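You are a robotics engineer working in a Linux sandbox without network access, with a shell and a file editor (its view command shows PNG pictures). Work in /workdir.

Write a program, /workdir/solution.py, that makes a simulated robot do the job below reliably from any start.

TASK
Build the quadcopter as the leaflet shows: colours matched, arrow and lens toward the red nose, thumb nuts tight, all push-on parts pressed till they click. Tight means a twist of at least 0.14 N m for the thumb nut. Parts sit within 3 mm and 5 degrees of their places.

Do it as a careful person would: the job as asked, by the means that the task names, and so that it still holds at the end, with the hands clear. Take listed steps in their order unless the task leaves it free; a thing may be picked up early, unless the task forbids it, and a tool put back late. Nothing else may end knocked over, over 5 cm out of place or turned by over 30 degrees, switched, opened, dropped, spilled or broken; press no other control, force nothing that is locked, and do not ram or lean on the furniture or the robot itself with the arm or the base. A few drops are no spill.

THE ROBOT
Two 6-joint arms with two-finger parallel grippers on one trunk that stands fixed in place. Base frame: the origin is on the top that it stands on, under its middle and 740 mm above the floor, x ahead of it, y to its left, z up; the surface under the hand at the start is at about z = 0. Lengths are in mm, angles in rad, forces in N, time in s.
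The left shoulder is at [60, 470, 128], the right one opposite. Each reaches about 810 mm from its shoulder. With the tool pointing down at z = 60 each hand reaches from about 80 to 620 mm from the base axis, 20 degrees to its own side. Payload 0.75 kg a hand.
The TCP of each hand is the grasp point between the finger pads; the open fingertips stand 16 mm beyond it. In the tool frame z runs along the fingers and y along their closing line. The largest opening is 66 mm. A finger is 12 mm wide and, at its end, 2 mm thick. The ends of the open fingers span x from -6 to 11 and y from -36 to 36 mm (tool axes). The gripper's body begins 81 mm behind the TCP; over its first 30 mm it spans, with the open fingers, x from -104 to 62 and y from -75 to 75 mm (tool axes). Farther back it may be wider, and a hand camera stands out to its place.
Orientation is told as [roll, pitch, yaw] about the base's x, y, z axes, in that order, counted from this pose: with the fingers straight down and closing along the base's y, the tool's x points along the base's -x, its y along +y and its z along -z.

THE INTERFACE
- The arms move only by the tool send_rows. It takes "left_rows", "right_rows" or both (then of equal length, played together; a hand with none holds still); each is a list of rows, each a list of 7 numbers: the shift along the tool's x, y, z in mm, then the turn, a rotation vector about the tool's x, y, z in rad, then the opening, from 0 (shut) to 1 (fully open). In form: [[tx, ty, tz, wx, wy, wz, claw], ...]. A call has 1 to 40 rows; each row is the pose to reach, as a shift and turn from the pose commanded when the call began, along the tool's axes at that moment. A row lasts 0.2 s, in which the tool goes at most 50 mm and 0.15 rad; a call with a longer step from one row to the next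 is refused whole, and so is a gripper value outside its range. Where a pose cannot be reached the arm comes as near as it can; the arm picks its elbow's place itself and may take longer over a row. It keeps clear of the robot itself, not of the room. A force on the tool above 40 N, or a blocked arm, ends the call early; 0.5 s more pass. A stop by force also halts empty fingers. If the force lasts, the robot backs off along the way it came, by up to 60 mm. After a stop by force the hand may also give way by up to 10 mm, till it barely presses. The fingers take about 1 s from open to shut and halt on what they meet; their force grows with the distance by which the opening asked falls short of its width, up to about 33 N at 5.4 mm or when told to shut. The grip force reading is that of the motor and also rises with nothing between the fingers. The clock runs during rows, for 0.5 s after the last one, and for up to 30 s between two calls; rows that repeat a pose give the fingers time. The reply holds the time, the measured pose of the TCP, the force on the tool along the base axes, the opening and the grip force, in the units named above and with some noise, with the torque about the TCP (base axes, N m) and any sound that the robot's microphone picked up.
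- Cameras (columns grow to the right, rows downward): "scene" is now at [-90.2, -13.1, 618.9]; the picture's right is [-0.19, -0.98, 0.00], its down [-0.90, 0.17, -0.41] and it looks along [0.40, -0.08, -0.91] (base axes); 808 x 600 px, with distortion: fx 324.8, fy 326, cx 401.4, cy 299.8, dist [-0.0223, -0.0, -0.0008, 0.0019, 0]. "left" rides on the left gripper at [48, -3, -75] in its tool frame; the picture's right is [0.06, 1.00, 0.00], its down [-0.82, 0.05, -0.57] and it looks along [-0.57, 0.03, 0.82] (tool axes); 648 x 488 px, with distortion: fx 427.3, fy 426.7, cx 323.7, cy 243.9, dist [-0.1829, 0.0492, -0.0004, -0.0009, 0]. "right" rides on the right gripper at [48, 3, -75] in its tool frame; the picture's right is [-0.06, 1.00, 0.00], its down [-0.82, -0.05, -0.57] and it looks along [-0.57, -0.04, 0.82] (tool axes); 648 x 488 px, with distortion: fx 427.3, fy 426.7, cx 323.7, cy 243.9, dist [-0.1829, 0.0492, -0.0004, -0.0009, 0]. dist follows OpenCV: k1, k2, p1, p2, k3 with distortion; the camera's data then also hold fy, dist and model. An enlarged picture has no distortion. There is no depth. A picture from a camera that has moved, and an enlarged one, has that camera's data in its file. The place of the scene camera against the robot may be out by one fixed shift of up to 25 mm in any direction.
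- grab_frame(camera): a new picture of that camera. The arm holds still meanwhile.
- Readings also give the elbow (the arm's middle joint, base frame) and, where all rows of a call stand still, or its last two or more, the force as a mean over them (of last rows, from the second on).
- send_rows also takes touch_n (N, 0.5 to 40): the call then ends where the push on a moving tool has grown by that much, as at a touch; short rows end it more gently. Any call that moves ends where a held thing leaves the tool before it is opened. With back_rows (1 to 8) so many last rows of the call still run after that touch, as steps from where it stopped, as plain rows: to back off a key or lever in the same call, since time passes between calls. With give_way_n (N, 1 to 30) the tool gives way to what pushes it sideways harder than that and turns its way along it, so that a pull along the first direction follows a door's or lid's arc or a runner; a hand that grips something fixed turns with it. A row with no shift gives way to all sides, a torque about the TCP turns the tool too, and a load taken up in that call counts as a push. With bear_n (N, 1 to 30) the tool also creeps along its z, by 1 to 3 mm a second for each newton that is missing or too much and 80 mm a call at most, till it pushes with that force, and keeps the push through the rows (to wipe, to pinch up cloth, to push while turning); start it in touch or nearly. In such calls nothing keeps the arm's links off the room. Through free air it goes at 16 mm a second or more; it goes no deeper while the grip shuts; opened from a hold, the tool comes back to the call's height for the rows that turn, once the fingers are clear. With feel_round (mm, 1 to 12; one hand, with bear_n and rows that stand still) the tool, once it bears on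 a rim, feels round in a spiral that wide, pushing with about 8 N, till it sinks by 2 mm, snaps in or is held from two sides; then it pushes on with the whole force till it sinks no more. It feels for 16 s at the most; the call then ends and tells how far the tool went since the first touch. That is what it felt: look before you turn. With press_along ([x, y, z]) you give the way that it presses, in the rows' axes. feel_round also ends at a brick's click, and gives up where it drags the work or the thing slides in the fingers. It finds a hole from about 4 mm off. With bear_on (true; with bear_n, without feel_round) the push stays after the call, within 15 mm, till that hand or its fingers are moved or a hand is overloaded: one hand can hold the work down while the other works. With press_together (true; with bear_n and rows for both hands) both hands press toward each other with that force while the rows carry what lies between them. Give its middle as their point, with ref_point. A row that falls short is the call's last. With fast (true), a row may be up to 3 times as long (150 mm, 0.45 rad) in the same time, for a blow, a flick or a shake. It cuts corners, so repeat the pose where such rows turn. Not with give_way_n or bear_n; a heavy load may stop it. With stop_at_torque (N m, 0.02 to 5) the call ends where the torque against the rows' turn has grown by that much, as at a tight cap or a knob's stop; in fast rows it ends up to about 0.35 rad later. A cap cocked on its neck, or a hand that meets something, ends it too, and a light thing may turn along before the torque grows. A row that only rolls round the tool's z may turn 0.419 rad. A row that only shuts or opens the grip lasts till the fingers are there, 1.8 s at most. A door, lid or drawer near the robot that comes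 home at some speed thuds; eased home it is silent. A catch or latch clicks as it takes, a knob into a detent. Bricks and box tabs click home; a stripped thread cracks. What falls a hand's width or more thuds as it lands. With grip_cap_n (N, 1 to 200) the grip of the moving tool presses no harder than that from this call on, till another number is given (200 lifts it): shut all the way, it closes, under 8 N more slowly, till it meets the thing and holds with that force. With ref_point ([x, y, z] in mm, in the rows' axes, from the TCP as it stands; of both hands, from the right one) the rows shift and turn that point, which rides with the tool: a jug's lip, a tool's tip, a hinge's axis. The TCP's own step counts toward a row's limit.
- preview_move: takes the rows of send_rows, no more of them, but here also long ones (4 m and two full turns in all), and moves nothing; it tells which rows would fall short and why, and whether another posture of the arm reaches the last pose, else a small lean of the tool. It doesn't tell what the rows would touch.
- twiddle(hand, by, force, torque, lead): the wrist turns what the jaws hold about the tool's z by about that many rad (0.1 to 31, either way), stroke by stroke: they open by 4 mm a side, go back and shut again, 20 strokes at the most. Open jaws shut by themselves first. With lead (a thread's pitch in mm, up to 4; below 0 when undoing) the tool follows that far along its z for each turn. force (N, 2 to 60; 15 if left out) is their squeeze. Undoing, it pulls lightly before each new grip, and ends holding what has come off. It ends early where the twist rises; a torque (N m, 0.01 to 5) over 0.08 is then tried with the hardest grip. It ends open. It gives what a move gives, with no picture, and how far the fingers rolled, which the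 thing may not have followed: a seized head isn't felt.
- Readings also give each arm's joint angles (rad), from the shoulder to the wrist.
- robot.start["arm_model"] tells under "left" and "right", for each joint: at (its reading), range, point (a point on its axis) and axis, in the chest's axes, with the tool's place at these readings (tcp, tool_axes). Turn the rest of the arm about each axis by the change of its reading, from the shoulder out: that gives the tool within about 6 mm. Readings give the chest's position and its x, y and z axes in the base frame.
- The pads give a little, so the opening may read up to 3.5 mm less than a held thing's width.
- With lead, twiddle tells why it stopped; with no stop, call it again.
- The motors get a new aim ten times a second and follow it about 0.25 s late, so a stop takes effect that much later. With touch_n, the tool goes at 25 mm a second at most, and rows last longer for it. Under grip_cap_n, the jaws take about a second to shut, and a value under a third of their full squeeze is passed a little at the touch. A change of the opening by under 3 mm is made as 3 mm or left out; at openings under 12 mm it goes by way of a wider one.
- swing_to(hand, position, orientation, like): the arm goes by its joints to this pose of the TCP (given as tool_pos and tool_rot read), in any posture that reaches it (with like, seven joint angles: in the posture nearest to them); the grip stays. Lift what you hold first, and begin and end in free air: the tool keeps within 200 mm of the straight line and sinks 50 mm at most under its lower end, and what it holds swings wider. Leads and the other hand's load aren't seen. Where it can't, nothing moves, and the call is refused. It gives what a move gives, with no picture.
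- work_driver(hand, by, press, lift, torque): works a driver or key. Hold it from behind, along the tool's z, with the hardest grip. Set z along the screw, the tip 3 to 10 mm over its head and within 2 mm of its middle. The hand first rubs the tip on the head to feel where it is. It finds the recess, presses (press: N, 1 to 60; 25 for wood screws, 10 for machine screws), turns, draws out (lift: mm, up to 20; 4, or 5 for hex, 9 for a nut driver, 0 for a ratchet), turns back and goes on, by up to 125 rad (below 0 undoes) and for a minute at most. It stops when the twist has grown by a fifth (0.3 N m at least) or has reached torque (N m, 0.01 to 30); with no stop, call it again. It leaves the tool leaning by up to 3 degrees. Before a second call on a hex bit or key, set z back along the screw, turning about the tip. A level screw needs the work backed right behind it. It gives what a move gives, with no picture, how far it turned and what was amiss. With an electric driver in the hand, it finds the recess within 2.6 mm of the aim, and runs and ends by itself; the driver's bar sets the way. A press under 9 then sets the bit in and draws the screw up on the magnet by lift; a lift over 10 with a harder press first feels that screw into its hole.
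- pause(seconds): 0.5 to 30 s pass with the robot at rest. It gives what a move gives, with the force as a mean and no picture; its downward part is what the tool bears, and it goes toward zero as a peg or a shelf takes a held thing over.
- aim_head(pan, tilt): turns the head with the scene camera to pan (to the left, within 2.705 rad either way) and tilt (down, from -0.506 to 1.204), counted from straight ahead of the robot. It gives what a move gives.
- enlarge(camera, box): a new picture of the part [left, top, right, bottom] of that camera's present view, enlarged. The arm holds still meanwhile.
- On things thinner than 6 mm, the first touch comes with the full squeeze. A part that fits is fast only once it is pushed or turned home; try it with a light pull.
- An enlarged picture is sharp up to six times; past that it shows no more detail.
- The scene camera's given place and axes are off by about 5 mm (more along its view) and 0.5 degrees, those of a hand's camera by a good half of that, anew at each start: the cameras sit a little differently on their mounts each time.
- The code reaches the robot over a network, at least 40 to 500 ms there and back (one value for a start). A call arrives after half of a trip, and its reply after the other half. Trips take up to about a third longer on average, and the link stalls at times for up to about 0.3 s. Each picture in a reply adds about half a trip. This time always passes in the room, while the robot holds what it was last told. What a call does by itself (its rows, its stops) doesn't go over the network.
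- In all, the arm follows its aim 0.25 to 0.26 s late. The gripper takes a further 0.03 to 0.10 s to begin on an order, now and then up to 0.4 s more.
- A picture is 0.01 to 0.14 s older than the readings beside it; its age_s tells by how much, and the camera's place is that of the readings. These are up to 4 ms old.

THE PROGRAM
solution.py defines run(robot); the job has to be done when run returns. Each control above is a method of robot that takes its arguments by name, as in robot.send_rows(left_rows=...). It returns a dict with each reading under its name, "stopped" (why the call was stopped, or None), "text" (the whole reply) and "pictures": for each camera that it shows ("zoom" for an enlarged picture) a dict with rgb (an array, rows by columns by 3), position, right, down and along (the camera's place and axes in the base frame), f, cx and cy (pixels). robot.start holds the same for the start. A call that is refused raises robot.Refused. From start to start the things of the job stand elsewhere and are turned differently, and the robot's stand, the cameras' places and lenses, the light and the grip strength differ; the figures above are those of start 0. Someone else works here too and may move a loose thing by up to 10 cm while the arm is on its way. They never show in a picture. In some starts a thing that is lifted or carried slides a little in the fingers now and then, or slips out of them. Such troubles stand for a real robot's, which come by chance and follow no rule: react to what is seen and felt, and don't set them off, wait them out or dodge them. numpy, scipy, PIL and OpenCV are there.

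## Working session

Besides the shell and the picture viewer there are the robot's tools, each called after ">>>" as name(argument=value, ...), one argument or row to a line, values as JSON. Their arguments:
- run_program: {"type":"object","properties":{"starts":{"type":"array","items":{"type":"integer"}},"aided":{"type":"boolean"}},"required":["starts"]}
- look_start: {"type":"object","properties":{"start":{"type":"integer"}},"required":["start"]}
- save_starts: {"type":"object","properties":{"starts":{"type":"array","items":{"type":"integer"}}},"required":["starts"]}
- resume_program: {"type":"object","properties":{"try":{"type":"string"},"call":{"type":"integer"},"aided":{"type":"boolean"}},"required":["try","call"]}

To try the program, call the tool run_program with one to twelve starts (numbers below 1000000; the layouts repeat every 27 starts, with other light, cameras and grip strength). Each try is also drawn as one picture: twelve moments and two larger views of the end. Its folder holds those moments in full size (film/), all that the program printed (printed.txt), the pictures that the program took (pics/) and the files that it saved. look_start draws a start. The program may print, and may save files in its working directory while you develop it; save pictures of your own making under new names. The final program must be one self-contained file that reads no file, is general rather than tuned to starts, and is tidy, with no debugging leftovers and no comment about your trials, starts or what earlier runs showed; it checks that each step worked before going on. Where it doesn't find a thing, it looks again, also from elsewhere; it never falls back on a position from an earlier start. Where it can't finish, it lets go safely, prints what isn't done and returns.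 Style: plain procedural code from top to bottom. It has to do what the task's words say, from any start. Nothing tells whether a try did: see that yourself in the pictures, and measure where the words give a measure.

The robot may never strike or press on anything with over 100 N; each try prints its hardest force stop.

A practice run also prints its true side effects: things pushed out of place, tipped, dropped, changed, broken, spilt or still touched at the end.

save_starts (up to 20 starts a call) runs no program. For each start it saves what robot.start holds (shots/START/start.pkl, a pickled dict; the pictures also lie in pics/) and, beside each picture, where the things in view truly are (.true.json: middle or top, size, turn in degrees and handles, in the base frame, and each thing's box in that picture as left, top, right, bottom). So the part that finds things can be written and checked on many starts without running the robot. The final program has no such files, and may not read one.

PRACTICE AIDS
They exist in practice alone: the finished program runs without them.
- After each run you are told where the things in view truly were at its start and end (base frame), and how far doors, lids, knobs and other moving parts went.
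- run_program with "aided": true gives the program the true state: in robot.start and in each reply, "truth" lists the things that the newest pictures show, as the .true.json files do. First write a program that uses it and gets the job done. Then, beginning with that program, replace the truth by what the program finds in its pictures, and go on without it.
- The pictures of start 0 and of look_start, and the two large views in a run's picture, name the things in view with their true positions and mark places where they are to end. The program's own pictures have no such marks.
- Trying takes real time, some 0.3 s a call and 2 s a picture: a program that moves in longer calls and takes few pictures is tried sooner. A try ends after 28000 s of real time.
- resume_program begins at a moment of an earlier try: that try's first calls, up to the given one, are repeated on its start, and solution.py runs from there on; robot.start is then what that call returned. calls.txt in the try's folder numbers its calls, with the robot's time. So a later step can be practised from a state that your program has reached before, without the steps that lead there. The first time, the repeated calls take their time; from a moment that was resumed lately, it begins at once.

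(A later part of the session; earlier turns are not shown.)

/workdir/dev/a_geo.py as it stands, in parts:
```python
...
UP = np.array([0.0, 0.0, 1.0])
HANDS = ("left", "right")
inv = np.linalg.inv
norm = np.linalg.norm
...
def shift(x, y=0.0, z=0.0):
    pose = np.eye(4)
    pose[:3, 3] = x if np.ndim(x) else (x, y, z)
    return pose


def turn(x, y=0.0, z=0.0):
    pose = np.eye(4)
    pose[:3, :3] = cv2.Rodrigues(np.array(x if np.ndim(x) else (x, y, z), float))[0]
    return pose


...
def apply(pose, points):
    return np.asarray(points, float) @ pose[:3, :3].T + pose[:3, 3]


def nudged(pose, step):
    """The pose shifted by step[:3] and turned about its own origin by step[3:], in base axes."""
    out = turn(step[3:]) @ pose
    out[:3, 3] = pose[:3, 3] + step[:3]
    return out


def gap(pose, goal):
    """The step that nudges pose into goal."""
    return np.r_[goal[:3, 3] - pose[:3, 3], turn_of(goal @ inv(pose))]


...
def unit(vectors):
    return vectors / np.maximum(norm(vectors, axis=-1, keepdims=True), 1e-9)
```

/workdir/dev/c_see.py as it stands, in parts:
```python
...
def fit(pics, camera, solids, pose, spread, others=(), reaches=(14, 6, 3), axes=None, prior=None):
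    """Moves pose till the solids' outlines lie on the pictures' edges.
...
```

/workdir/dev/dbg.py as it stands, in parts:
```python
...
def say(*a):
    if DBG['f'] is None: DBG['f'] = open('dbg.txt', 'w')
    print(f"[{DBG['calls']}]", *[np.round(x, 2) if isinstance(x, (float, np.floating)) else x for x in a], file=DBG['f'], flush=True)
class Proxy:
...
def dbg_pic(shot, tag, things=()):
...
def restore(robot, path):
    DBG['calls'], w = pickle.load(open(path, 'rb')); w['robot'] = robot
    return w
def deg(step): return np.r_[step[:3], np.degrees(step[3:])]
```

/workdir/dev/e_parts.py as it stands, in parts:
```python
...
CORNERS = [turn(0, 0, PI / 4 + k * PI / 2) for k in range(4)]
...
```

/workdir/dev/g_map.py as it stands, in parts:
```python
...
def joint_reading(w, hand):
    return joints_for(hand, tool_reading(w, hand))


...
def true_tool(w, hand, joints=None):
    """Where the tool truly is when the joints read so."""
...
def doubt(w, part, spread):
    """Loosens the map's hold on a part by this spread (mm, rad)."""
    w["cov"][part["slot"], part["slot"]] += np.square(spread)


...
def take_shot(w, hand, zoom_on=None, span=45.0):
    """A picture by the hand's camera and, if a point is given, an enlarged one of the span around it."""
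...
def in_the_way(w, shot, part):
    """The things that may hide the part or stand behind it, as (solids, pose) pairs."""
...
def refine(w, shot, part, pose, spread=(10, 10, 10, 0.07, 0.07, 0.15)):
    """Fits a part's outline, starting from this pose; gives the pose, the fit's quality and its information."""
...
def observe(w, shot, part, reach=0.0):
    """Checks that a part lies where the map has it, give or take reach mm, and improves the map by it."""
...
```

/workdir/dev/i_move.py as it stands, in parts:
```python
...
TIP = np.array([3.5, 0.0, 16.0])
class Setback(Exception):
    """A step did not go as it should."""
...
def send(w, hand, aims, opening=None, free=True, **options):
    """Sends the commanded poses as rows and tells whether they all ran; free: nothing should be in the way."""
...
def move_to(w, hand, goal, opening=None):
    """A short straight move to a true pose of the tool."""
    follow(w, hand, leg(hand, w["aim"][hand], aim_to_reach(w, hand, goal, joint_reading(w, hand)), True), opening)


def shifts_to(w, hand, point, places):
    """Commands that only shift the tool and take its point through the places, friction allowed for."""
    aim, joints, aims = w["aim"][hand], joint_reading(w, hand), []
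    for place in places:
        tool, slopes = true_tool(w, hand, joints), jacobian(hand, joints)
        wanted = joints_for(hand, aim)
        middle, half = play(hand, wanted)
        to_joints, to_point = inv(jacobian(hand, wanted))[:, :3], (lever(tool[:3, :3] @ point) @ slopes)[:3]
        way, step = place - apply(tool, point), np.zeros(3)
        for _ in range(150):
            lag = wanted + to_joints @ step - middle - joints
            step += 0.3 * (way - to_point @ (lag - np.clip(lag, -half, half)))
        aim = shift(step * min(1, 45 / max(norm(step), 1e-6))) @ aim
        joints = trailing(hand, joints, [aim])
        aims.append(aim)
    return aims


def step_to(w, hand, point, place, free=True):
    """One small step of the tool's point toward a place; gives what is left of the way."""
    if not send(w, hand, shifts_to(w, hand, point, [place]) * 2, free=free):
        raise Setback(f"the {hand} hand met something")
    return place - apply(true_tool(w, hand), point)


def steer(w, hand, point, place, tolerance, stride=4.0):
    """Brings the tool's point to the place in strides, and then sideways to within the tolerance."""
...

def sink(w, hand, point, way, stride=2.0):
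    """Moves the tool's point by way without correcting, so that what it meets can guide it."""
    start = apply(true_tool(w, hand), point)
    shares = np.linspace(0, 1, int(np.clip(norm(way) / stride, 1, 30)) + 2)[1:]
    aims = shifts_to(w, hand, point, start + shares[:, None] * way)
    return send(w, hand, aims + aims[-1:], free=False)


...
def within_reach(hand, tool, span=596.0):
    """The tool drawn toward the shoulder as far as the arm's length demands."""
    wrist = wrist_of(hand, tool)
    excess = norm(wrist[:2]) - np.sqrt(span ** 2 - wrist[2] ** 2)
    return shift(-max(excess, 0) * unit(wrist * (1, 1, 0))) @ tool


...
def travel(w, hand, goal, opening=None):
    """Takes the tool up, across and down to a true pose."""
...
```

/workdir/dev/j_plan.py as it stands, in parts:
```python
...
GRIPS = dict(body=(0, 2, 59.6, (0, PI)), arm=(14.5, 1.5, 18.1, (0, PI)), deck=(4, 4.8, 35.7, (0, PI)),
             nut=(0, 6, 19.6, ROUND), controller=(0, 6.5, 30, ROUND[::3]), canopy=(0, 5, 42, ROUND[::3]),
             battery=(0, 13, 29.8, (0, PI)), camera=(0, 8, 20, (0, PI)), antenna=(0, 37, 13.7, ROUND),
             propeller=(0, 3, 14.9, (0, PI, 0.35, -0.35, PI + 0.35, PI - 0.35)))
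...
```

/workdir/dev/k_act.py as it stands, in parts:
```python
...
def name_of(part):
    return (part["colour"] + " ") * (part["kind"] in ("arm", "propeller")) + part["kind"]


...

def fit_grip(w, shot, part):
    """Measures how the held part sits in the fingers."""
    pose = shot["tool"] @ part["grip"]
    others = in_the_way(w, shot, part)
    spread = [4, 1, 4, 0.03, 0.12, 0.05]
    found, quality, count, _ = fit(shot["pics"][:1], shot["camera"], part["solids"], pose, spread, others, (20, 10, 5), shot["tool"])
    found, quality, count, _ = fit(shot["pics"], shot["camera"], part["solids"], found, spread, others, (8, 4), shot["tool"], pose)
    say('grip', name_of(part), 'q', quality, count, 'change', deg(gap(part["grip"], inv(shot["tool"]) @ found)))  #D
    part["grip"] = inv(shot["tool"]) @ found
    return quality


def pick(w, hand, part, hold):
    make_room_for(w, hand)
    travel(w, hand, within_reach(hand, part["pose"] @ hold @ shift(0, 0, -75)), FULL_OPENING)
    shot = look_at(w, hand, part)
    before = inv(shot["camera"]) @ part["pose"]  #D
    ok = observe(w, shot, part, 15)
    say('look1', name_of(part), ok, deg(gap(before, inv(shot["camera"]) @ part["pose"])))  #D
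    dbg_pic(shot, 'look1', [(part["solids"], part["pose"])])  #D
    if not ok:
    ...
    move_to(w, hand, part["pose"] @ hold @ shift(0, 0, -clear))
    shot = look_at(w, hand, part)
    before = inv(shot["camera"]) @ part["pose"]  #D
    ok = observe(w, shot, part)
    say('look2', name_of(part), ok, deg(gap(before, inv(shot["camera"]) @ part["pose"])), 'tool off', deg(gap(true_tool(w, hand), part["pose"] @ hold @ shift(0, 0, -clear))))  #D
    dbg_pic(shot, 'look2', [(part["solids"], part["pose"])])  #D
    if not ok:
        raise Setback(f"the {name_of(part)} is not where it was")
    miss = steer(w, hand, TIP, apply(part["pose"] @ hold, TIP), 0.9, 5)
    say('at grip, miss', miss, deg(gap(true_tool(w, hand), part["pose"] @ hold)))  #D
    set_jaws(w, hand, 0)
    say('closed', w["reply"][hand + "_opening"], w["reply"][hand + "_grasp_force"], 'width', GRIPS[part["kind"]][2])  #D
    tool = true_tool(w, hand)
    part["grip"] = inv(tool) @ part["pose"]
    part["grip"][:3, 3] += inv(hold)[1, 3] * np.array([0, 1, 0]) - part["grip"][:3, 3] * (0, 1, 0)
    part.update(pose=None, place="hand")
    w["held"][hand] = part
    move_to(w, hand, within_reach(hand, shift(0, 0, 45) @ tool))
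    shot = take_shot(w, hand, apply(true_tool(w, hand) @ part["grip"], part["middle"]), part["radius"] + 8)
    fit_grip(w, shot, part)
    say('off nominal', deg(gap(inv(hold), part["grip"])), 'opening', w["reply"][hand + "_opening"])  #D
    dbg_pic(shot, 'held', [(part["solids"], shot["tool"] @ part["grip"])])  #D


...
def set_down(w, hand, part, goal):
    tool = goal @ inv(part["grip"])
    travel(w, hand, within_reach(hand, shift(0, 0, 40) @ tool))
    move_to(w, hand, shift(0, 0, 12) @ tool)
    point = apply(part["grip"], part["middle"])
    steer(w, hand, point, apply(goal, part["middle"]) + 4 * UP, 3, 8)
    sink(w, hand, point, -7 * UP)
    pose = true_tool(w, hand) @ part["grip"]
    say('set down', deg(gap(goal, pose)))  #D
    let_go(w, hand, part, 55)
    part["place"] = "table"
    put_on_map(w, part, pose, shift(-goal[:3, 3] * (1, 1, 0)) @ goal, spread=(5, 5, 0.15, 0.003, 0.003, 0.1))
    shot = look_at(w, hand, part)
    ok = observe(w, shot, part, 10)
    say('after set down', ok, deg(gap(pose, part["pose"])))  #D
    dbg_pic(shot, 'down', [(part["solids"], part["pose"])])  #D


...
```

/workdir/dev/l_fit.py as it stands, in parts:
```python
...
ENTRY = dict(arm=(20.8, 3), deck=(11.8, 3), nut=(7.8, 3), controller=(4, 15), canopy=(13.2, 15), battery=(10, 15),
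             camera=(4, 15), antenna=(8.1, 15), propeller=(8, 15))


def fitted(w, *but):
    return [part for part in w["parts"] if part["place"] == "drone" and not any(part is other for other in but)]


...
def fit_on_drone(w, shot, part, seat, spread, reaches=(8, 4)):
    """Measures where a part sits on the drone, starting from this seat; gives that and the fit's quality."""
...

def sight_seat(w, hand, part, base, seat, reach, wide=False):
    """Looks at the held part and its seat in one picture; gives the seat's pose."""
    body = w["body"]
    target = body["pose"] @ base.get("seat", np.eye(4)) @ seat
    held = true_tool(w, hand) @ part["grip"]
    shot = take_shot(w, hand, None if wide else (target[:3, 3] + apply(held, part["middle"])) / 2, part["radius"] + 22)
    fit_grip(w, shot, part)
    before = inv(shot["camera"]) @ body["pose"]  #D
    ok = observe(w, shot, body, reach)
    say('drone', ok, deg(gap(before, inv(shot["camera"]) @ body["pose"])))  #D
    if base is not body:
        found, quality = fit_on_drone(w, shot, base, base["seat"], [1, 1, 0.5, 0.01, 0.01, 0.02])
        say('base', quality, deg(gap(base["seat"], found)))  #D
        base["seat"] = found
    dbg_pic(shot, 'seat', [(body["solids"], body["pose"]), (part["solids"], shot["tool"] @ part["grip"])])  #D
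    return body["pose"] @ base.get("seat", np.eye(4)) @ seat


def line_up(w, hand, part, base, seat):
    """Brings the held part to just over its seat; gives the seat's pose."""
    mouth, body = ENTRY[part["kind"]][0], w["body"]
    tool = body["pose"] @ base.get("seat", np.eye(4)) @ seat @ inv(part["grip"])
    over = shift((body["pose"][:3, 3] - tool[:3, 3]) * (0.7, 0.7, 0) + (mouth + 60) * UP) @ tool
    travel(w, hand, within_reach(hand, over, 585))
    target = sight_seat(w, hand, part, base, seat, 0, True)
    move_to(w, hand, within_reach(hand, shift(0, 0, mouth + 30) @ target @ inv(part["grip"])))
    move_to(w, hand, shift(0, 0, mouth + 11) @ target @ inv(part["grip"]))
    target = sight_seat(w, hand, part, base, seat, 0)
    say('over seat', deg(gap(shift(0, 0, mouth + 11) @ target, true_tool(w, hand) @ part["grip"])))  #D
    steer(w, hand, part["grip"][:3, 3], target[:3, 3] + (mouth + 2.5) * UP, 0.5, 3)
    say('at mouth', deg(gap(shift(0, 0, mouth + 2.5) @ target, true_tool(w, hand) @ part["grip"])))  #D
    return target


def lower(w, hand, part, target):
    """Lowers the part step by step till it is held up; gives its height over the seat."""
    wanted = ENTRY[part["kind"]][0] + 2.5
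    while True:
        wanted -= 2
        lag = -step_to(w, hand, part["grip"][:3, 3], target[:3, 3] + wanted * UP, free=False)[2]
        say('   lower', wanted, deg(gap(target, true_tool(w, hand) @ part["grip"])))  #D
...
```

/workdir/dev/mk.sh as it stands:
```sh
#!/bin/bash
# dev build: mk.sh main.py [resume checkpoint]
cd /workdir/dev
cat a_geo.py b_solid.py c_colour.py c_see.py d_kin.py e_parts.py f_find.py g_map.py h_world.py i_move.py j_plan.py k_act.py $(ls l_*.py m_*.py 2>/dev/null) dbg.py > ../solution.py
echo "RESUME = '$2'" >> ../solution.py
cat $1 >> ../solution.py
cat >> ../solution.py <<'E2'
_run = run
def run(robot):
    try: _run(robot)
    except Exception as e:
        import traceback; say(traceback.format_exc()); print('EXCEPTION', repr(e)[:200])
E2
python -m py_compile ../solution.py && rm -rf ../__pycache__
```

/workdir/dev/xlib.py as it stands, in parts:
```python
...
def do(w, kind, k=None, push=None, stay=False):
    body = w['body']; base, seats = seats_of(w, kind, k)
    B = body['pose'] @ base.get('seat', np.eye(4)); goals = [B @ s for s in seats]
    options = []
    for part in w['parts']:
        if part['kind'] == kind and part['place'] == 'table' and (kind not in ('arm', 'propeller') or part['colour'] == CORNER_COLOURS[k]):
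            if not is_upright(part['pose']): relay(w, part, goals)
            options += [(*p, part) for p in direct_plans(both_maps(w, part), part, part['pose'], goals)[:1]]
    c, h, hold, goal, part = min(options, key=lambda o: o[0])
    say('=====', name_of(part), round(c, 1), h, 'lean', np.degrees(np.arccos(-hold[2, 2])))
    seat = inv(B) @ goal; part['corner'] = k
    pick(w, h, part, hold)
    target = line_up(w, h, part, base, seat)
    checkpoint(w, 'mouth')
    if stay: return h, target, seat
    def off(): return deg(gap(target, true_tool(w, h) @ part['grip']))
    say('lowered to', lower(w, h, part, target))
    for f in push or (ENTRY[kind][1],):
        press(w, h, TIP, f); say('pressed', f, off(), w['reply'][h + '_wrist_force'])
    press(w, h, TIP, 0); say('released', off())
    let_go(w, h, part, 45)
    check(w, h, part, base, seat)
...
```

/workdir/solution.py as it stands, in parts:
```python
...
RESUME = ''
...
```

View /tmp/m.png

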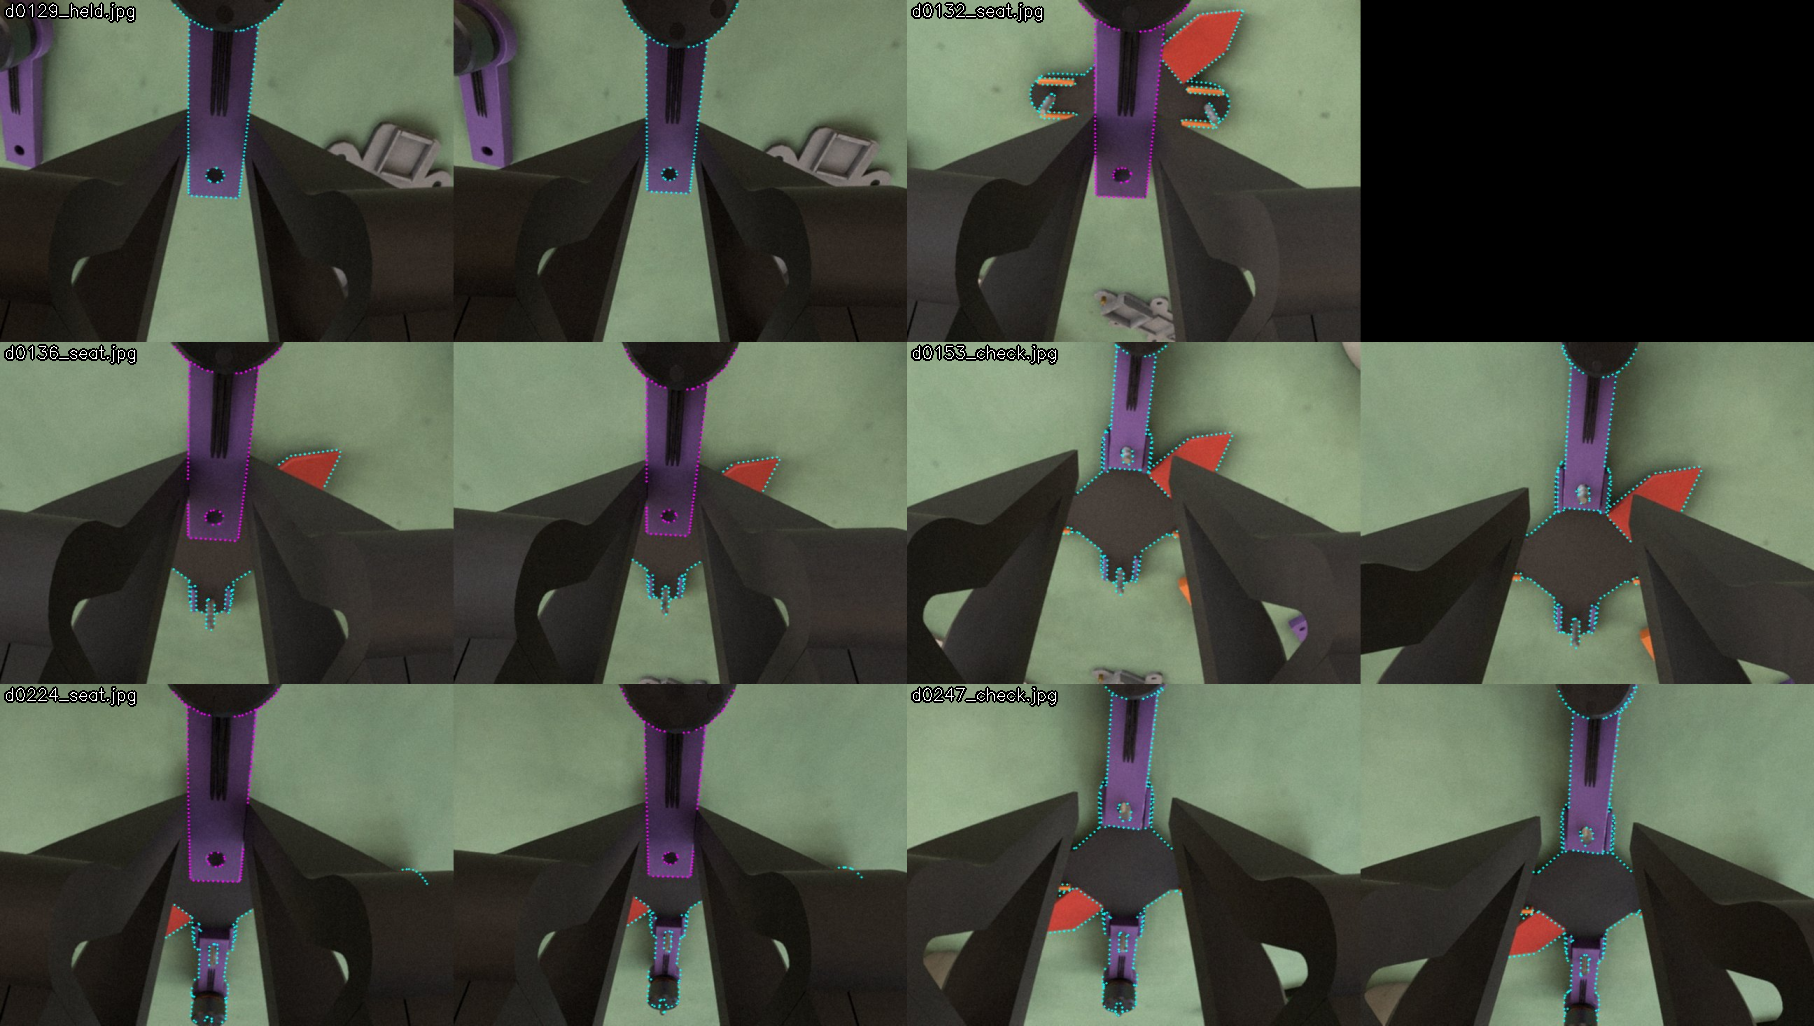

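```bash
cd /workdir/dev; python - <<'E'
import re
s=open('k_act.py').read()
old=s[s.index('def fit_grip'):s.index('def pick')]
new='''def squared(part, grip):
    """The grip as the flat fingers allow it: the gripped faces parallel to them and midway between them."""
    x, z = GRIPS[part["kind"]][:2]
    across = grip[:3, :3] @ part["across"]
    pinch = apply(grip, (x, 0, z))
    return shift(pinch * (1, 0, 1)) @ turn(np.cross(across, (0, 1, 0))) @ shift(-pinch) @ grip


def fit_grip(w, shot, part):
    """Measures how the held part sits in the fingers; gives the fit's quality."""
    pose = shot["tool"] @ squared(part, part["grip"])
    others = in_the_way(w, shot, part)
    spread = [4, 0.3, 4, 0.005, 0.12, 0.08 if part["kind"] == "propeller" else 0.005]
    found, quality, count, _ = fit(shot["pics"][:1], shot["camera"], part["solids"], pose, spread, others, (20, 10, 5), shot["tool"])
    found, quality, count, _ = fit(shot["pics"], shot["camera"], part["solids"], found, spread, others, (8, 4), shot["tool"], pose)
    say('grip', name_of(part), 'q', quality, count, 'change', deg(gap(part["grip"], inv(shot["tool"]) @ found)))  #D
    part["grip"] = inv(shot["tool"]) @ found
    return quality


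'''
s=s.replace(old,new)
s=s.replace('''    part["grip"] = inv(tool) @ part["pose"]
    part["grip"][:3, 3] += inv(hold)[1, 3] * np.array([0, 1, 0]) - part["grip"][:3, 3] * (0, 1, 0)
''','''    part["across"] = unit(hold[:3, 1] * (1, 1, 0))
    part["grip"] = squared(part, inv(tool) @ part["pose"])
''')
open('k_act.py','w').write(s)
E
cat > x8b.py <<'E'
def run(robot):
    robot = Proxy(robot); w = restore(robot, RESUME); body = w['body']
    h = [h for h in HANDS if w['held'][h] is not None][0]; part = w['held'][h]
    part['across'] = np.array([0, np.sign(part['grip'][1, 1]), 0.])
    seat = CORNERS[part['corner']] @ shift(48, 0, 8); mouth = 20.8
    def off(): return deg(gap(np.eye(4), inv(target) @ true_tool(w, h) @ part['grip']))
    for dx, dy in [(0, 0), (1, 0), (-1, 0), (0, 1), (0, -1), (2, 0), (-2, 0), (0, 2), (0, -2), (0, 0)]:
        target = body['pose'] @ seat
        steer(w, h, part['grip'][:3, 3], apply(true_tool(w, h), part['grip'][:3, 3]) * (1, 1, 0) + (target[2, 3] + mouth + 14) * UP, 3, 6)
        doubt(w, body, [1.5, 1.5, 0, 0, 0, .03])
        target = sight_seat(w, h, part, body, seat, 0)
        P = apply(target, (dx, dy, 0))
        steer(w, h, part['grip'][:3, 3], P + (mouth + 2.5) * UP, 0.4, 3)
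        say('TRY', dx, dy, 'mouth', off())
        for z in np.arange(mouth + 1, mouth - 8, -1.5):
            lag = -step_to(w, h, part['grip'][:3, 3], P + z * UP, free=False)[2]
            say('     ', z, off())
            if lag > 3.2: break
        if lag > 3.2:
            shot = take_shot(w, h, body['pose'][:3, 3], 60)
            pose, q, _ = refine(w, shot, body, body['pose'], (3, 3, 3, .08, .08, .05))
            say('  BLOCKED body moved', q, deg(gap(np.eye(4), inv(body['pose'] @ CORNERS[part['corner']]) @ pose @ CORNERS[part['corner']])))
            dbg_pic(shot, 'blk', [(body['solids'], pose), (part['solids'], shot['tool'] @ part['grip'])])
E
cat xlib.py x8b.py > x8.py; ./mk.sh x8.py /workdir/runs/023_start0/ck0142_mouth.pkl
```

```text
(no output)
```

>>> resume_program(
  try="023_start0",
  call=142,
  aided=true,
)

```text
start 0: the program ran to its end; ended at 435 s after 177 calls; force stops 0; side effects: qc arm4 is still touched; qc arm4 does not stay where it was left; picture: runs/024_start0/film.png
truly, at the start (base frame, mm): drone body middle [252.0, -108.0, 15.0], turned -107.0 degrees; motor arm middle [131.0, 43.0, 19.0], turned 54.0 degrees; motor arm middle [169.0, 251.0, 19.0], turned 90.0 degrees; motor arm middle [221.0, 121.0, 19.0], turned 78.0 degrees; motor arm middle [259.0, 291.0, 19.0], turned 104.0 degrees; top deck middle [370.0, 213.0, 7.0], turned -177.0 degrees; flight controller middle [220.0, -245.0, 7.0], turned -118.0 degrees; canopy middle [383.0, -108.0, 12.0], turned -154.0 degrees; battery pack middle [219.0, -314.0, 13.0], turned -58.0 degrees; drone camera middle [157.0, -335.0, 11.0], turned 19.0 degrees; antenna middle [221.0, 6.0, 8.0], turned -30.0 degrees; propeller middle [274.0, -598.0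, 9.0], turned 107.0 degrees; propeller middle [237.0, -451.0, 9.0], turned 145.0 degrees; propeller middle [331.0, -520.0, 9.0], turned -78.0 degrees; propeller middle [383.0, -410.0, 9.0], turned -158.0 degrees; thumb nut middle [315.0, -226.0, 7.0], turned 107.0 degrees
truly, at the end (base frame, mm): drone body middle [190.0, 0.0, 15.0], turned -89.0 degrees; motor arm middle [169.0, 251.0, 19.0], turned 90.0 degrees; motor arm middle [221.0, 121.0, 19.0], turned 78.0 degrees; motor arm middle [150.0, -58.0, 38.0], turned -135.0 degrees; top deck middle [370.0, 213.0, 7.0], turned -177.0 degrees; flight controller middle [220.0, -245.0, 7.0], turned -118.0 degrees; canopy middle [383.0, -108.0, 12.0], turned -154.0 degrees; battery pack middle [219.0, -314.0, 13.0], turned -58.0 degrees; drone camera middle [157.0, -335.0, 11.0], turned 19.0 degrees; antenna middle [353.0, -301.0, 23.0], turned 91.0 degrees; propeller middle [274.0, -598.0, 9.0], turned 107.0 degrees; propeller middle [237.0, -451.0, 9.0], turned 145.0 degrees; propeller middle [331.0, -520.0, 9.0], turned -78.0 degrees; propeller middle [383.0, -410.0, 9.0], turned -158.0 degrees; thumb nut middle [315.0, -226.0, 7.0], turned 107.0 degrees; thumb nut middle [272.0, -263.0, 7.0], turned 161.0 degrees
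```

```bash
cd /workdir/runs/024_start0; grep -v "observe" dbg.txt | cut -c1-120
```

```text
[146] grip purple arm q 0.78 405 change [ 0.06 -0.04 -0.05  0.5   0.05 -0.13]
[146] drone True [-0.19  0.16  0.22 -0.02 -0.02  0.03]
[153] TRY 0 0 mouth [ 0.02 -0.36 23.21 -1.98 -0.01 -0.52]
[154]       21.8 [ 0.21  0.69 20.53 -2.04  0.11 -0.63]
[155]       20.3 [ 0.2   0.52 20.53 -2.16  0.11 -0.63]
[156]       18.8 [ 0.21  0.69 20.43 -2.04  0.11 -0.63]
[157]       17.3 [ 0.53  1.13 18.1  -1.87 -0.01 -0.59]
[158]       15.8 [ 0.71  1.14 17.07 -1.76 -0.13 -0.54]
[159]       14.3 [ 0.75  1.58 15.95 -1.65 -0.24 -0.54]
[165] grip purple arm q 0.79 406 change [-0.05 -0.    0.05  0.02 -0.11 -0.  ]
[165] drone True [-0.29 -0.84 -0.25  0.05  0.62 -0.88]
[174] TRY 1 0 mouth [ 1.38 -0.41 22.97 -2.12  0.24 -1.64]
[175]       21.8 [ 1.22  0.   22.34 -1.96  0.12 -1.7 ]
[176]       20.3 [-0.12  0.09 19.94 -1.91  0.12 -1.65]
[177]       18.8 [-0.18  0.02 17.95 -1.85  0.12 -1.66]
[178]       17.3 [ 0.22  0.53 16.91 -1.74  0.   -1.66]
[179]       15.8 [ 0.08  0.28 15.82 -1.62 -0.   -1.67]
[180]       14.3 [ 0.12  0.43 14.09 -1.51 -0.12 -1.68]
[186] grip purple arm q 0.8 407 change [ 0.01 -0.01 -0.03  0.   -0.03 -0.  ]
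[186] drone True [ 0.12  0.   -0.   -0.02 -0.07  0.1 ]
[190] TRY -1 0 mouth [-1.19  0.13 23.62 -2.24  0.31 -1.51]
[191]       21.8 [-1.15  0.14 21.   -2.13  0.19 -1.52]
[192]       20.3 [-1.01  0.45 20.81 -2.02  0.25 -1.52]
[193]       18.8 [-1.51  0.24 18.91 -2.02  0.25 -1.53]
[194]       17.3 [-0.98  0.18 18.18 -1.91  0.13 -1.54]
[195]       15.8 [-0.93  0.44 16.35 -1.85  0.01 -1.43]
[196]       14.3 [-0.86  0.4  15.45 -1.74  0.01 -1.43]
[202] grip purple arm q 0.79 406 change [-0.01  0.01 -0.02  0.01 -0.04 -0.01]
[202] drone True [ 0.03  0.22  0.1  -0.04 -0.03  0.06]
[207] TRY 0 1 mouth [ 0.02  1.28 23.19 -1.88  0.14 -1.21]
[208]       21.8 [-0.25  0.18 20.92 -1.99  0.26 -1.22]
[209]       20.3 [-0.13  0.27 19.49 -1.88  0.14 -1.22]
[210]       18.8 [-0.53 -0.01 16.82 -2.11  0.26 -1.23]
[211]       17.3 [-0.16  0.51 15.92 -2.    0.25 -1.23]
[212]       15.8 [ 0.09  0.84 15.38 -2.    0.14 -1.24]
[213]       14.3 [-0.3   0.07 13.02 -2.    0.25 -1.24]
[219] grip purple arm q 0.79 412 change [ 0.03  0.01 -0.06  0.02  0.01 -0.02]
[219] drone True [ 0.55 -0.    0.01 -0.04 -0.34  0.5 ]
[223] TRY 0 -1 mouth [ 0.23 -0.96 23.07 -2.65  0.64 -0.69]
[224]       21.8 [ 0.26 -1.1  22.54 -2.59  0.52 -0.7 ]
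[225]       20.3 [ 0.31 -0.64 20.81 -2.42  0.41 -0.71]
[226]       18.8 [-0.93 -1.28 17.65 -2.37  0.51 -0.61]
[227]       17.3 [-0.32 -0.96 17.02 -2.25  0.4  -0.73]
[228]       15.8 [-0.29 -1.55 14.49 -2.2   0.28 -0.63]
[229]       14.3 [-0.07 -1.17 14.39 -2.08  0.28 -0.62]
[235] grip purple arm q 0.78 404 change [-0.02 -0.01  0.03  0.   -0.05  0.01]
[235] drone True [ 0.73  0.04  0.05 -0.05 -0.5   0.72]
[239] TRY 2 0 mouth [ 2.25 -0.15 23.94 -2.17  0.33  0.16]
[240]       21.8 [ 2.11 -0.31 21.14 -2.18  0.33  0.15]
[241]       20.3 [ 2.11 -0.27 21.15 -2.06  0.33  0.15]
[242]       18.8 [ 2.52  0.4  21.1  -1.83  0.16  0.26]
[243]       17.3 [ 2.66  0.66 21.04 -1.6  -0.07  0.25]
[245]   BLOCKED body moved 0.76 [ 0.03 -0.31  0.5  -0.3   0.11  0.28]
[250] grip purple arm q 0.8 406 change [-0.03  0.   -0.02 -0.01 -0.16 -0.01]
[250] drone True [ 0.03  0.11  0.02 -0.02  0.09 -0.16]
[260] TRY -2 0 mouth [-2.41  0.02 23.58 -2.27  0.48  0.04]
[261]       21.8 [-2.46  0.42 21.57 -2.1   0.42 -0.03]
[262]       20.3 [-2.17  0.73 21.17 -1.99  0.42 -0.03]
[263]       18.8 [-1.78  1.09 21.04 -1.87  0.31  0.09]
[264]       17.3 [-1.46  1.41 20.91 -1.7   0.19  0.08]
[266]   BLOCKED body moved 0.76 [ 0.15 -0.51  0.38 -0.15  0.29  0.28]
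[271] grip purple arm q 0.79 406 change [-0.01 -0.   -0.04  0.03 -0.1  -0.01]
[271] drone True [ 0.17 -0.   -0.08 -0.01  0.17 -0.25]
[276] TRY 0 2 mouth [-0.05  2.29 23.19 -1.45  0.18 -0.31]
[277]       21.8 [-0.1   2.07 21.87 -1.45  0.12 -0.32]
[278]       20.3 [ 0.11  2.29 20.87 -1.39  0.12 -0.32]
[279]       18.8 [ 0.18  2.36 20.87 -1.39  0.12 -0.32]
[280]       17.3 [ 0.36  2.53 20.84 -1.28  0.01 -0.32]
[282]   BLOCKED body moved 0.76 [ 0.21 -0.39  0.3  -0.07  0.27  0.05]
[287] grip purple arm q 0.8 404 change [-0.02 -0.   -0.04 -0.04 -0.15  0.02]
[287] drone True [ 0.17 -0.57 -0.44 -0.    0.11 -0.18]
[295] TRY 0 -2 mouth [-0.23 -2.43 22.8  -2.46  0.96 -0.53]
[296]       21.8 [-0.19 -2.56 21.67 -2.41  0.85 -0.54]
[297]       20.3 [ 0.49 -1.57 20.84 -2.12  0.73 -0.54]
[298]       18.8 [ 0.6  -1.51 20.81 -2.12  0.62 -0.55]
[299]       17.3 [ 0.66 -1.15 21.07 -1.84  0.44 -0.55]
[301]   BLOCKED body moved 0.77 [-0.41 -0.21  0.46 -0.16  0.17  0.1 ]
[306] grip purple arm q 0.8 409 change [ 0.04  0.01 -0.08  0.02 -0.05 -0.02]
[306] drone True [ 0.15  0.58  0.15 -0.06 -0.01 -0.05]
[313] TRY 0 0 mouth [-0.33 -0.23 22.75 -1.91  0.51 -0.72]
[314]       21.8 [-0.27 -0.02 22.66 -1.91  0.56 -0.66]
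[315]       20.3 [-0.24 -0.18 20.29 -2.14  0.68 -0.61]
[316]       18.8 [ 0.32  0.52 20.04 -1.91  0.51 -0.67]
[317]       17.3 [ 0.27  0.73 18.43 -1.86  0.45 -0.62]
[318]       15.8 [ 0.28  0.33 16.24 -1.74  0.45 -0.63]
[319]       14.3 [ 0.4   0.89 15.81 -1.52  0.33 -0.68]
```

```bash
cd /workdir/dev; python - <<'E'
s=open('i_move.py').read()
s=s.replace('''def shifts_to(w, hand, point, places):
    """Commands that only shift the tool and take its point through the places, friction allowed for."""
    aim, joints, aims = w["aim"][hand], joint_reading(w, hand), []
''','''def shifts_to(w, hand, point, places, twist=(0, 0, 0)):
    """Commands that turn the tool by twist and take its point through the places, friction allowed for."""
    aim, joints, aims = nudged(w["aim"][hand], np.r_[0, 0, 0, twist]), joint_reading(w, hand), []
''')
old=s[s.index('def step_to'):s.index('def sink')]
new='''def step_to(w, hand, point, place, free=True, twist=(0, 0, 0)):
    """One small step of the tool's point toward a place; gives what is left of the way."""
    if not send(w, hand, shifts_to(w, hand, point, [place], twist) * 2, free=free):
        raise Setback(f"the {hand} hand met something")
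    return place - apply(true_tool(w, hand), point)


def steer(w, hand, point, goal, tolerance, stride=4.0):
    """Brings the tool to the goal in strides, and then its point sideways to within the tolerance."""
    start, place = apply(true_tool(w, hand), point), apply(goal, point)
    count = int(np.ceil(norm(place - start) / stride + 0.01))
    for k in range(1, count + 8):
        twist = gap(true_tool(w, hand), goal)[3:]
        twist *= min(1, 0.06 / max(norm(twist), 1e-6)) * (norm(twist) > 0.007 and k <= count + 2)
        share = np.minimum(k / count * np.array([1.5, 1.5, 1]), 1)
        miss = step_to(w, hand, point, start + (place - start) * share, twist=twist)
        if k >= count and norm(miss * (1, 1, 0.4)) < tolerance * (1 + 0.1 * (k - count)):
            break
    return miss


'''
s=s.replace(old,new); open('i_move.py','w').write(s)
s=open('k_act.py').read()
s=s.replace('steer(w, hand, TIP, apply(part["pose"] @ hold, TIP), 0.9, 5)','steer(w, hand, TIP, part["pose"] @ hold, 0.9, 5)')
s=s.replace('steer(w, hand, point, apply(goal, part["middle"]) + 4 * UP, 3, 8)','steer(w, hand, point, shift(0, 0, 4) @ tool, 3, 8)')
open('k_act.py','w').write(s)
s=open('l_fit.py').read()
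old=s[s.index('def sight_seat'):]
new='''def sight_seat(w, hand, part, base, seat, reach, wide=False):
    """Looks at the held part and its seat in one picture; gives the seat's pose."""
    body = w["body"]
    target = body["pose"] @ base.get("seat", np.eye(4)) @ seat
    held = true_tool(w, hand) @ part["grip"]
    shot = take_shot(w, hand, None if wide else (target[:3, 3] + apply(held, part["middle"])) / 2, part["radius"] + 22)
    if not wide:
        fit_grip(w, shot, part)
    before = inv(shot["camera"]) @ body["pose"]  #D
    ok = observe(w, shot, body, reach)
    say('drone', ok, deg(gap(before, inv(shot["camera"]) @ body["pose"])))  #D
    if base is not body:
        found, quality = fit_on_drone(w, shot, base, base["seat"], [1, 1, 0.5, 0.01, 0.01, 0.02])
        say('base', quality, deg(gap(base["seat"], found)))  #D
        base["seat"] = found
    dbg_pic(shot, 'seat', [(body["solids"], body["pose"]), (part["solids"], shot["tool"] @ part["grip"])])  #D
    return body["pose"] @ base.get("seat", np.eye(4)) @ seat


def line_up(w, hand, part, base, seat):
    """Brings the held part to just over its seat; gives the seat's pose."""
    mouth, body = ENTRY[part["kind"]][0], w["body"]
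    tool = body["pose"] @ base.get("seat", np.eye(4)) @ seat @ inv(part["grip"])
    over = shift((body["pose"][:3, 3] - tool[:3, 3]) * (0.7, 0.7, 0) + (mouth + 60) * UP) @ tool
    travel(w, hand, within_reach(hand, over, 585))
    target = sight_seat(w, hand, part, base, seat, 0, True)
    move_to(w, hand, within_reach(hand, shift(0, 0, mouth + 30) @ target @ inv(part["grip"])))
    move_to(w, hand, shift(0, 0, mouth + 11) @ target @ inv(part["grip"]))
    target = sight_seat(w, hand, part, base, seat, 0)
    say('over seat', deg(gap(shift(0, 0, mouth + 11) @ target, true_tool(w, hand) @ part["grip"])))  #D
    steer(w, hand, part["grip"][:3, 3], shift(0, 0, mouth + 2.5) @ target @ inv(part["grip"]), 0.5, 3)
    say('at mouth', deg(gap(shift(0, 0, mouth + 2.5) @ target, true_tool(w, hand) @ part["grip"])))  #D
    return target


def height_over(w, hand, part, target):
    return (true_tool(w, hand) @ part["grip"])[2, 3] - target[2, 3]


def lower(w, hand, part, target):
    """Lowers the part step by step till it is held up; gives its height over the seat."""
    wanted = height_over(w, hand, part, target)
    while True:
        wanted -= 1.7
        step_to(w, hand, part["grip"][:3, 3], target[:3, 3] + wanted * UP, free=False)
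        height = height_over(w, hand, part, target)
        say('   lower', wanted, deg(gap(target, true_tool(w, hand) @ part["grip"])))  #D
        if height - wanted > 4.5 or wanted < -3:
            return height


def slide_on(w, hand, part, base, seat, target, enough):
    """Lowers the part to within enough mm of its seat; where it is held up, it lifts it and tries beside."""
    for attempt, (x, y) in enumerate(BESIDE):
        if attempt:
            point, free = part["grip"][:3, 3], min(height + 2.5, ENTRY[part["kind"]][0] + 2.5)
            step_to(w, hand, point, apply(true_tool(w, hand), point) + 2.5 * UP, free=False)
            if attempt % 2:
                doubt(w, w["body"], [1.5, 1.5, 0, 0, 0, 0.02])
                target = sight_seat(w, hand, part, base, seat, 0)
            steer(w, hand, point, target @ shift(x, y, free) @ inv(part["grip"]), 0.7, 3)
        height = lower(w, hand, part, target @ shift(x, y))
        say('attempt', attempt, 'height', height)  #D
        if height < enough:
            return target
    raise Setback(f"the {name_of(part)} does not go onto its seat")
'''
s=s.replace(old,new)
s=s.replace('''def fitted(''','''BESIDE = [(0, 0), (0, 0), (0, 0.9), (0, -0.9), (1, 0), (-1, 0), (0.9, 1.3), (-0.9, -1.3), (-0.9, 1.3), (0.9, -1.3)]


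def fitted(''',1).replace('''propeller=(8, 15))


BESIDE''','''propeller=(8, 15))
BESIDE''')
open('l_fit.py','w').write(s)
s=open('xlib.py').read()
s=s.replace("say('lowered to', lower(w, h, part, target))","target = slide_on(w, h, part, base, seat, target, 1.5)")
open('xlib.py','w').write(s)
E
cat > x9b.py <<'E'
def run(robot):
    robot = Proxy(robot); w = restore(robot, RESUME)
    for k in range(4): do(w, 'arm', k)
    do(w, 'deck')
E
cat xlib.py x9b.py > x9.py; ./mk.sh x9.py /workdir/runs/023_start0/ck0112_prepared.pkl
```

```text
(no output)
```

>>> resume_program(
  try="023_start0",
  call=112,
)

```text
start 0: the program ran to its end; ended at 616 s after 320 calls; force stops 0; side effects: none; picture: runs/025_start0/film.png
truly, at the start (base frame, mm): drone body middle [252.0, -108.0, 15.0], turned -107.0 degrees; motor arm middle [131.0, 43.0, 19.0], turned 54.0 degrees; motor arm middle [169.0, 251.0, 19.0], turned 90.0 degrees; motor arm middle [221.0, 121.0, 19.0], turned 78.0 degrees; motor arm middle [259.0, 291.0, 19.0], turned 104.0 degrees; top deck middle [370.0, 213.0, 7.0], turned -177.0 degrees; flight controller middle [220.0, -245.0, 7.0], turned -118.0 degrees; canopy middle [383.0, -108.0, 12.0], turned -154.0 degrees; battery pack middle [219.0, -314.0, 13.0], turned -58.0 degrees; drone camera middle [157.0, -335.0, 11.0], turned 19.0 degrees; antenna middle [221.0, 6.0, 8.0], turned -30.0 degrees; propeller middle [274.0, -598.0, 9.0], turned 107.0 degrees; propeller middle [237.0, -451.0, 9.0], turned 145.0 degrees; propeller middle [331.0, -520.0, 9.0], turned -78.0 degrees; propeller middle [383.0, -410.0, 9.0], turned -158.0 degrees; thumb nut middle [315.0, -226.0, 7.0], turned 107.0 degrees
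truly, at the end (base frame, mm): drone body middle [191.0, -3.0, 15.0], turned -89.0 degrees; motor arm middle [150.0, 54.0, 22.0], turned 136.0 degrees; motor arm middle [266.0, 56.0, 22.0], turned 45.0 degrees; motor arm middle [267.0, -59.0, 22.0], turned -44.0 degrees; motor arm middle [152.0, -60.0, 22.0], turned -135.0 degrees; top deck middle [226.0, -2.0, 24.0], turned -89.0 degrees; flight controller middle [220.0, -245.0, 7.0], turned -118.0 degrees; canopy middle [383.0, -108.0, 12.0], turned -154.0 degrees; battery pack middle [219.0, -314.0, 13.0], turned -58.0 degrees; drone camera middle [157.0, -335.0, 11.0], turned 19.0 degrees; antenna middle [353.0, -301.0, 23.0], turned 91.0 degrees; propeller middle [274.0, -598.0, 9.0], turned 107.0 degrees; propeller middle [237.0, -451.0, 9.0], turned 145.0 degrees; propeller middle [331.0, -520.0, 9.0], turned -78.0 degrees; propeller middle [383.0, -410.0, 9.0], turned -158.0 degrees; thumb nut middle [315.0, -226.0, 7.0], turned 107.0 degrees
```

```bash
cd /workdir/runs/025_start0; grep -v "observe\|look1\|look2\|  lower\|off nominal\|closed\|at grip" dbg.txt | cut -c1-120
```

```text
[112] ===== purple arm 0.0 left lean 0.0
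[129] grip purple arm q 0.8 428 change [ 0.35  0.02 -0.1   0.15 -0.06  0.2 ]
[132] drone True [ 1.2   1.23 -0.1  -0.1   0.08 -0.07]
[136] grip purple arm q 0.76 424 change [-0.19 -0.16  0.05 -0.33 -0.21  0.3 ]
[136] drone True [ 0.26  0.29 -0.12 -0.01 -0.06  0.05]
[136] over seat [ 0.39 -0.05  0.87  0.    0.22 -0.17]
[143] at mouth [-0.1   0.05 -0.29  0.55  0.06  0.56]
[143] CHECKPOINT mouth cpu 1 real 64
[159] attempt 0 height -0.72
[160] pressed 3 [ 0.22 -1.34 -0.62 -0.69 -0.2   0.23] [-0.9, 2.1, 6.9]
[161] released [ 0.17 -0.98  0.64 -0.41 -0.24  0.13]
[166] CHECK purple arm True q 0.85 off seat [-1.36 -0.94 -1.7  -1.06  1.03 -0.5 ]
[166] CHECKPOINT done cpu 1 real 73
[166] ===== orange arm 0.6 left lean 0.0
[181] grip orange arm q 0.71 517 change [-0.22  0.11  0.75  0.17 -0.64  0.41]
[184] drone True [ 0.2   0.07 -1.43  0.22 -0.26 -0.18]
[188] grip orange arm q 0.7 463 change [-0.14  0.06  0.36 -0.15 -0.21 -0.09]
[188] drone True [ 0.66 -0.18 -0.17  0.02 -0.02  0.07]
[188] over seat [-0.13 -3.1   1.76 -0.33 -0.1   0.24]
[196] at mouth [ 0.32  0.06  0.5   0.44 -0.04 -0.08]
[196] CHECKPOINT mouth cpu 2 real 86
[212] attempt 0 height -1.29
[213] pressed 3 [ 0.89 -1.01 -1.55 -1.3  -0.7  -0.14] [-2.5, 3.3, 6.2]
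[214] released [ 0.88 -1.04 -1.37 -1.38 -0.7  -0.15]
[219] CHECK orange arm True q 0.84 off seat [ 0.06  0.19 -0.13 -0.34 -0.21  0.24]
[219] CHECKPOINT done cpu 2 real 96
[219] ===== purple arm 0.0 left lean 0.0
[234] grip purple arm q 0.8 431 change [ 0.48 -0.14 -0.24 -0.05  0.07  0.74]
[236] drone True [ 0.   -0.18 -0.59 -0.4  -0.18  0.11]
[240] grip purple arm q 0.8 416 change [-0.27  0.18  0.04  0.33 -0.35 -0.42]
[240] drone True [-0.31 -0.65 -0.17 -0.13 -0.08  0.12]
[240] over seat [ 0.51 -0.26  2.25 -0.06 -0.07  0.63]
[246] at mouth [-0.01 -0.36  0.34  0.03  0.05 -0.22]
[246] CHECKPOINT mouth cpu 3 real 108
[262] attempt 0 height 0.43
[263] pressed 3 [ 0.12 -0.7   0.43 -0.41 -0.22 -0.26] [0.8, -1.9, 8.9]
[264] released [-0.12 -0.6   0.64 -0.45 -0.1  -0.26]
[269] CHECK purple arm True q 0.88 off seat [ 0.23  0.63 -0.34  0.9  -0.19  0.08]
[269] CHECKPOINT done cpu 3 real 117
[269] ===== orange arm 0.0 left lean 0.0
[285] grip orange arm q 0.76 519 change [ 0.26  0.05 -0.28  0.07  0.06  0.21]
[288] drone True [ 0.    0.67 -0.97 -0.19  0.2   0.09]
[292] grip orange arm q 0.7 490 change [-0.13  0.14  0.61 -0.18 -0.59  0.02]
[292] drone True [ 0.19  0.   -0.35  0.15 -0.11 -0.08]
[292] over seat [ 0.02 -0.18  1.79 -0.26  0.62  0.24]
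[300] at mouth [ 0.23 -0.49  0.86  0.14 -0.18 -0.19]
[300] CHECKPOINT mouth cpu 4 real 132
[306] attempt 0 height 19.92
[309] grip orange arm q 0.7 478 change [-0.02  0.    0.04  0.03  0.02 -0.03]
[309] drone True [-0.06  0.3   0.26  0.14 -0.13 -0.06]
[326] attempt 1 height 3.2
[335] attempt 2 height 2.73
[338] grip orange arm q 0.63 474 change [ 0.09 -0.06 -0.31  0.01  0.37 -0.1 ]
[338] drone True [ 0.78 -1.07 -0.99  0.15  0.34 -0.66]
[346] attempt 3 height 2.7
[355] attempt 4 height 3.09
[358] grip orange arm q 0.7 431 change [ 0.02  0.02 -0.06  0.02  0.14  0.02]
[358] drone True [ 0.4  -0.23 -0.19  0.11 -0.28  0.28]
[367] attempt 5 height 2.97
[378] attempt 6 height -0.08
[379] pressed 3 [-1.65 -0.39 -0.02 -1.26 -0.59  0.21] [2.2, -6.3, 10.8]
[380] released [-1.73 -0.27  0.08 -1.26 -0.6   0.33]
[385] CHECK orange arm True q 0.85 off seat [ 0.65 -0.15 -0.4   0.09 -0.11 -0.35]
[385] CHECKPOINT done cpu 5 real 180
[385] ===== deck 0.0 left lean 0.0
[400] grip deck q 0.43 1205 change [ 0.05  0.1   0.22 -0.01  0.32 -0.07]
[404] drone False [ 0.  0.  0.  0. -0. -0.]
[408] grip deck q 0.44 1201 change [ 0.05  0.06 -0.34 -0.18  0.05  0.04]
[408] drone False [ 0.  0.  0. -0.  0.  0.]
[408] over seat [ 0.2  -0.6   0.07 -0.22 -0.07 -0.14]
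[414] at mouth [-0.5   0.31 -0.04  0.29  0.11 -0.18]
[414] CHECKPOINT mouth cpu 6 real 198
[425] attempt 0 height -0.04
[426] pressed 3 [ 0.44 -0.96 -0.05 -0.29 -0.1  -0.11] [-0.4, 3.0, 6.6]
[427] released [ 0.28 -0.95  0.02 -0.29  0.07 -0.11]
[432] CHECK deck True q 0.54 off seat [-0.06 -0.07  0.15  0.29  0.38 -0.  ]
[432] CHECKPOINT done cpu 6 real 213
```

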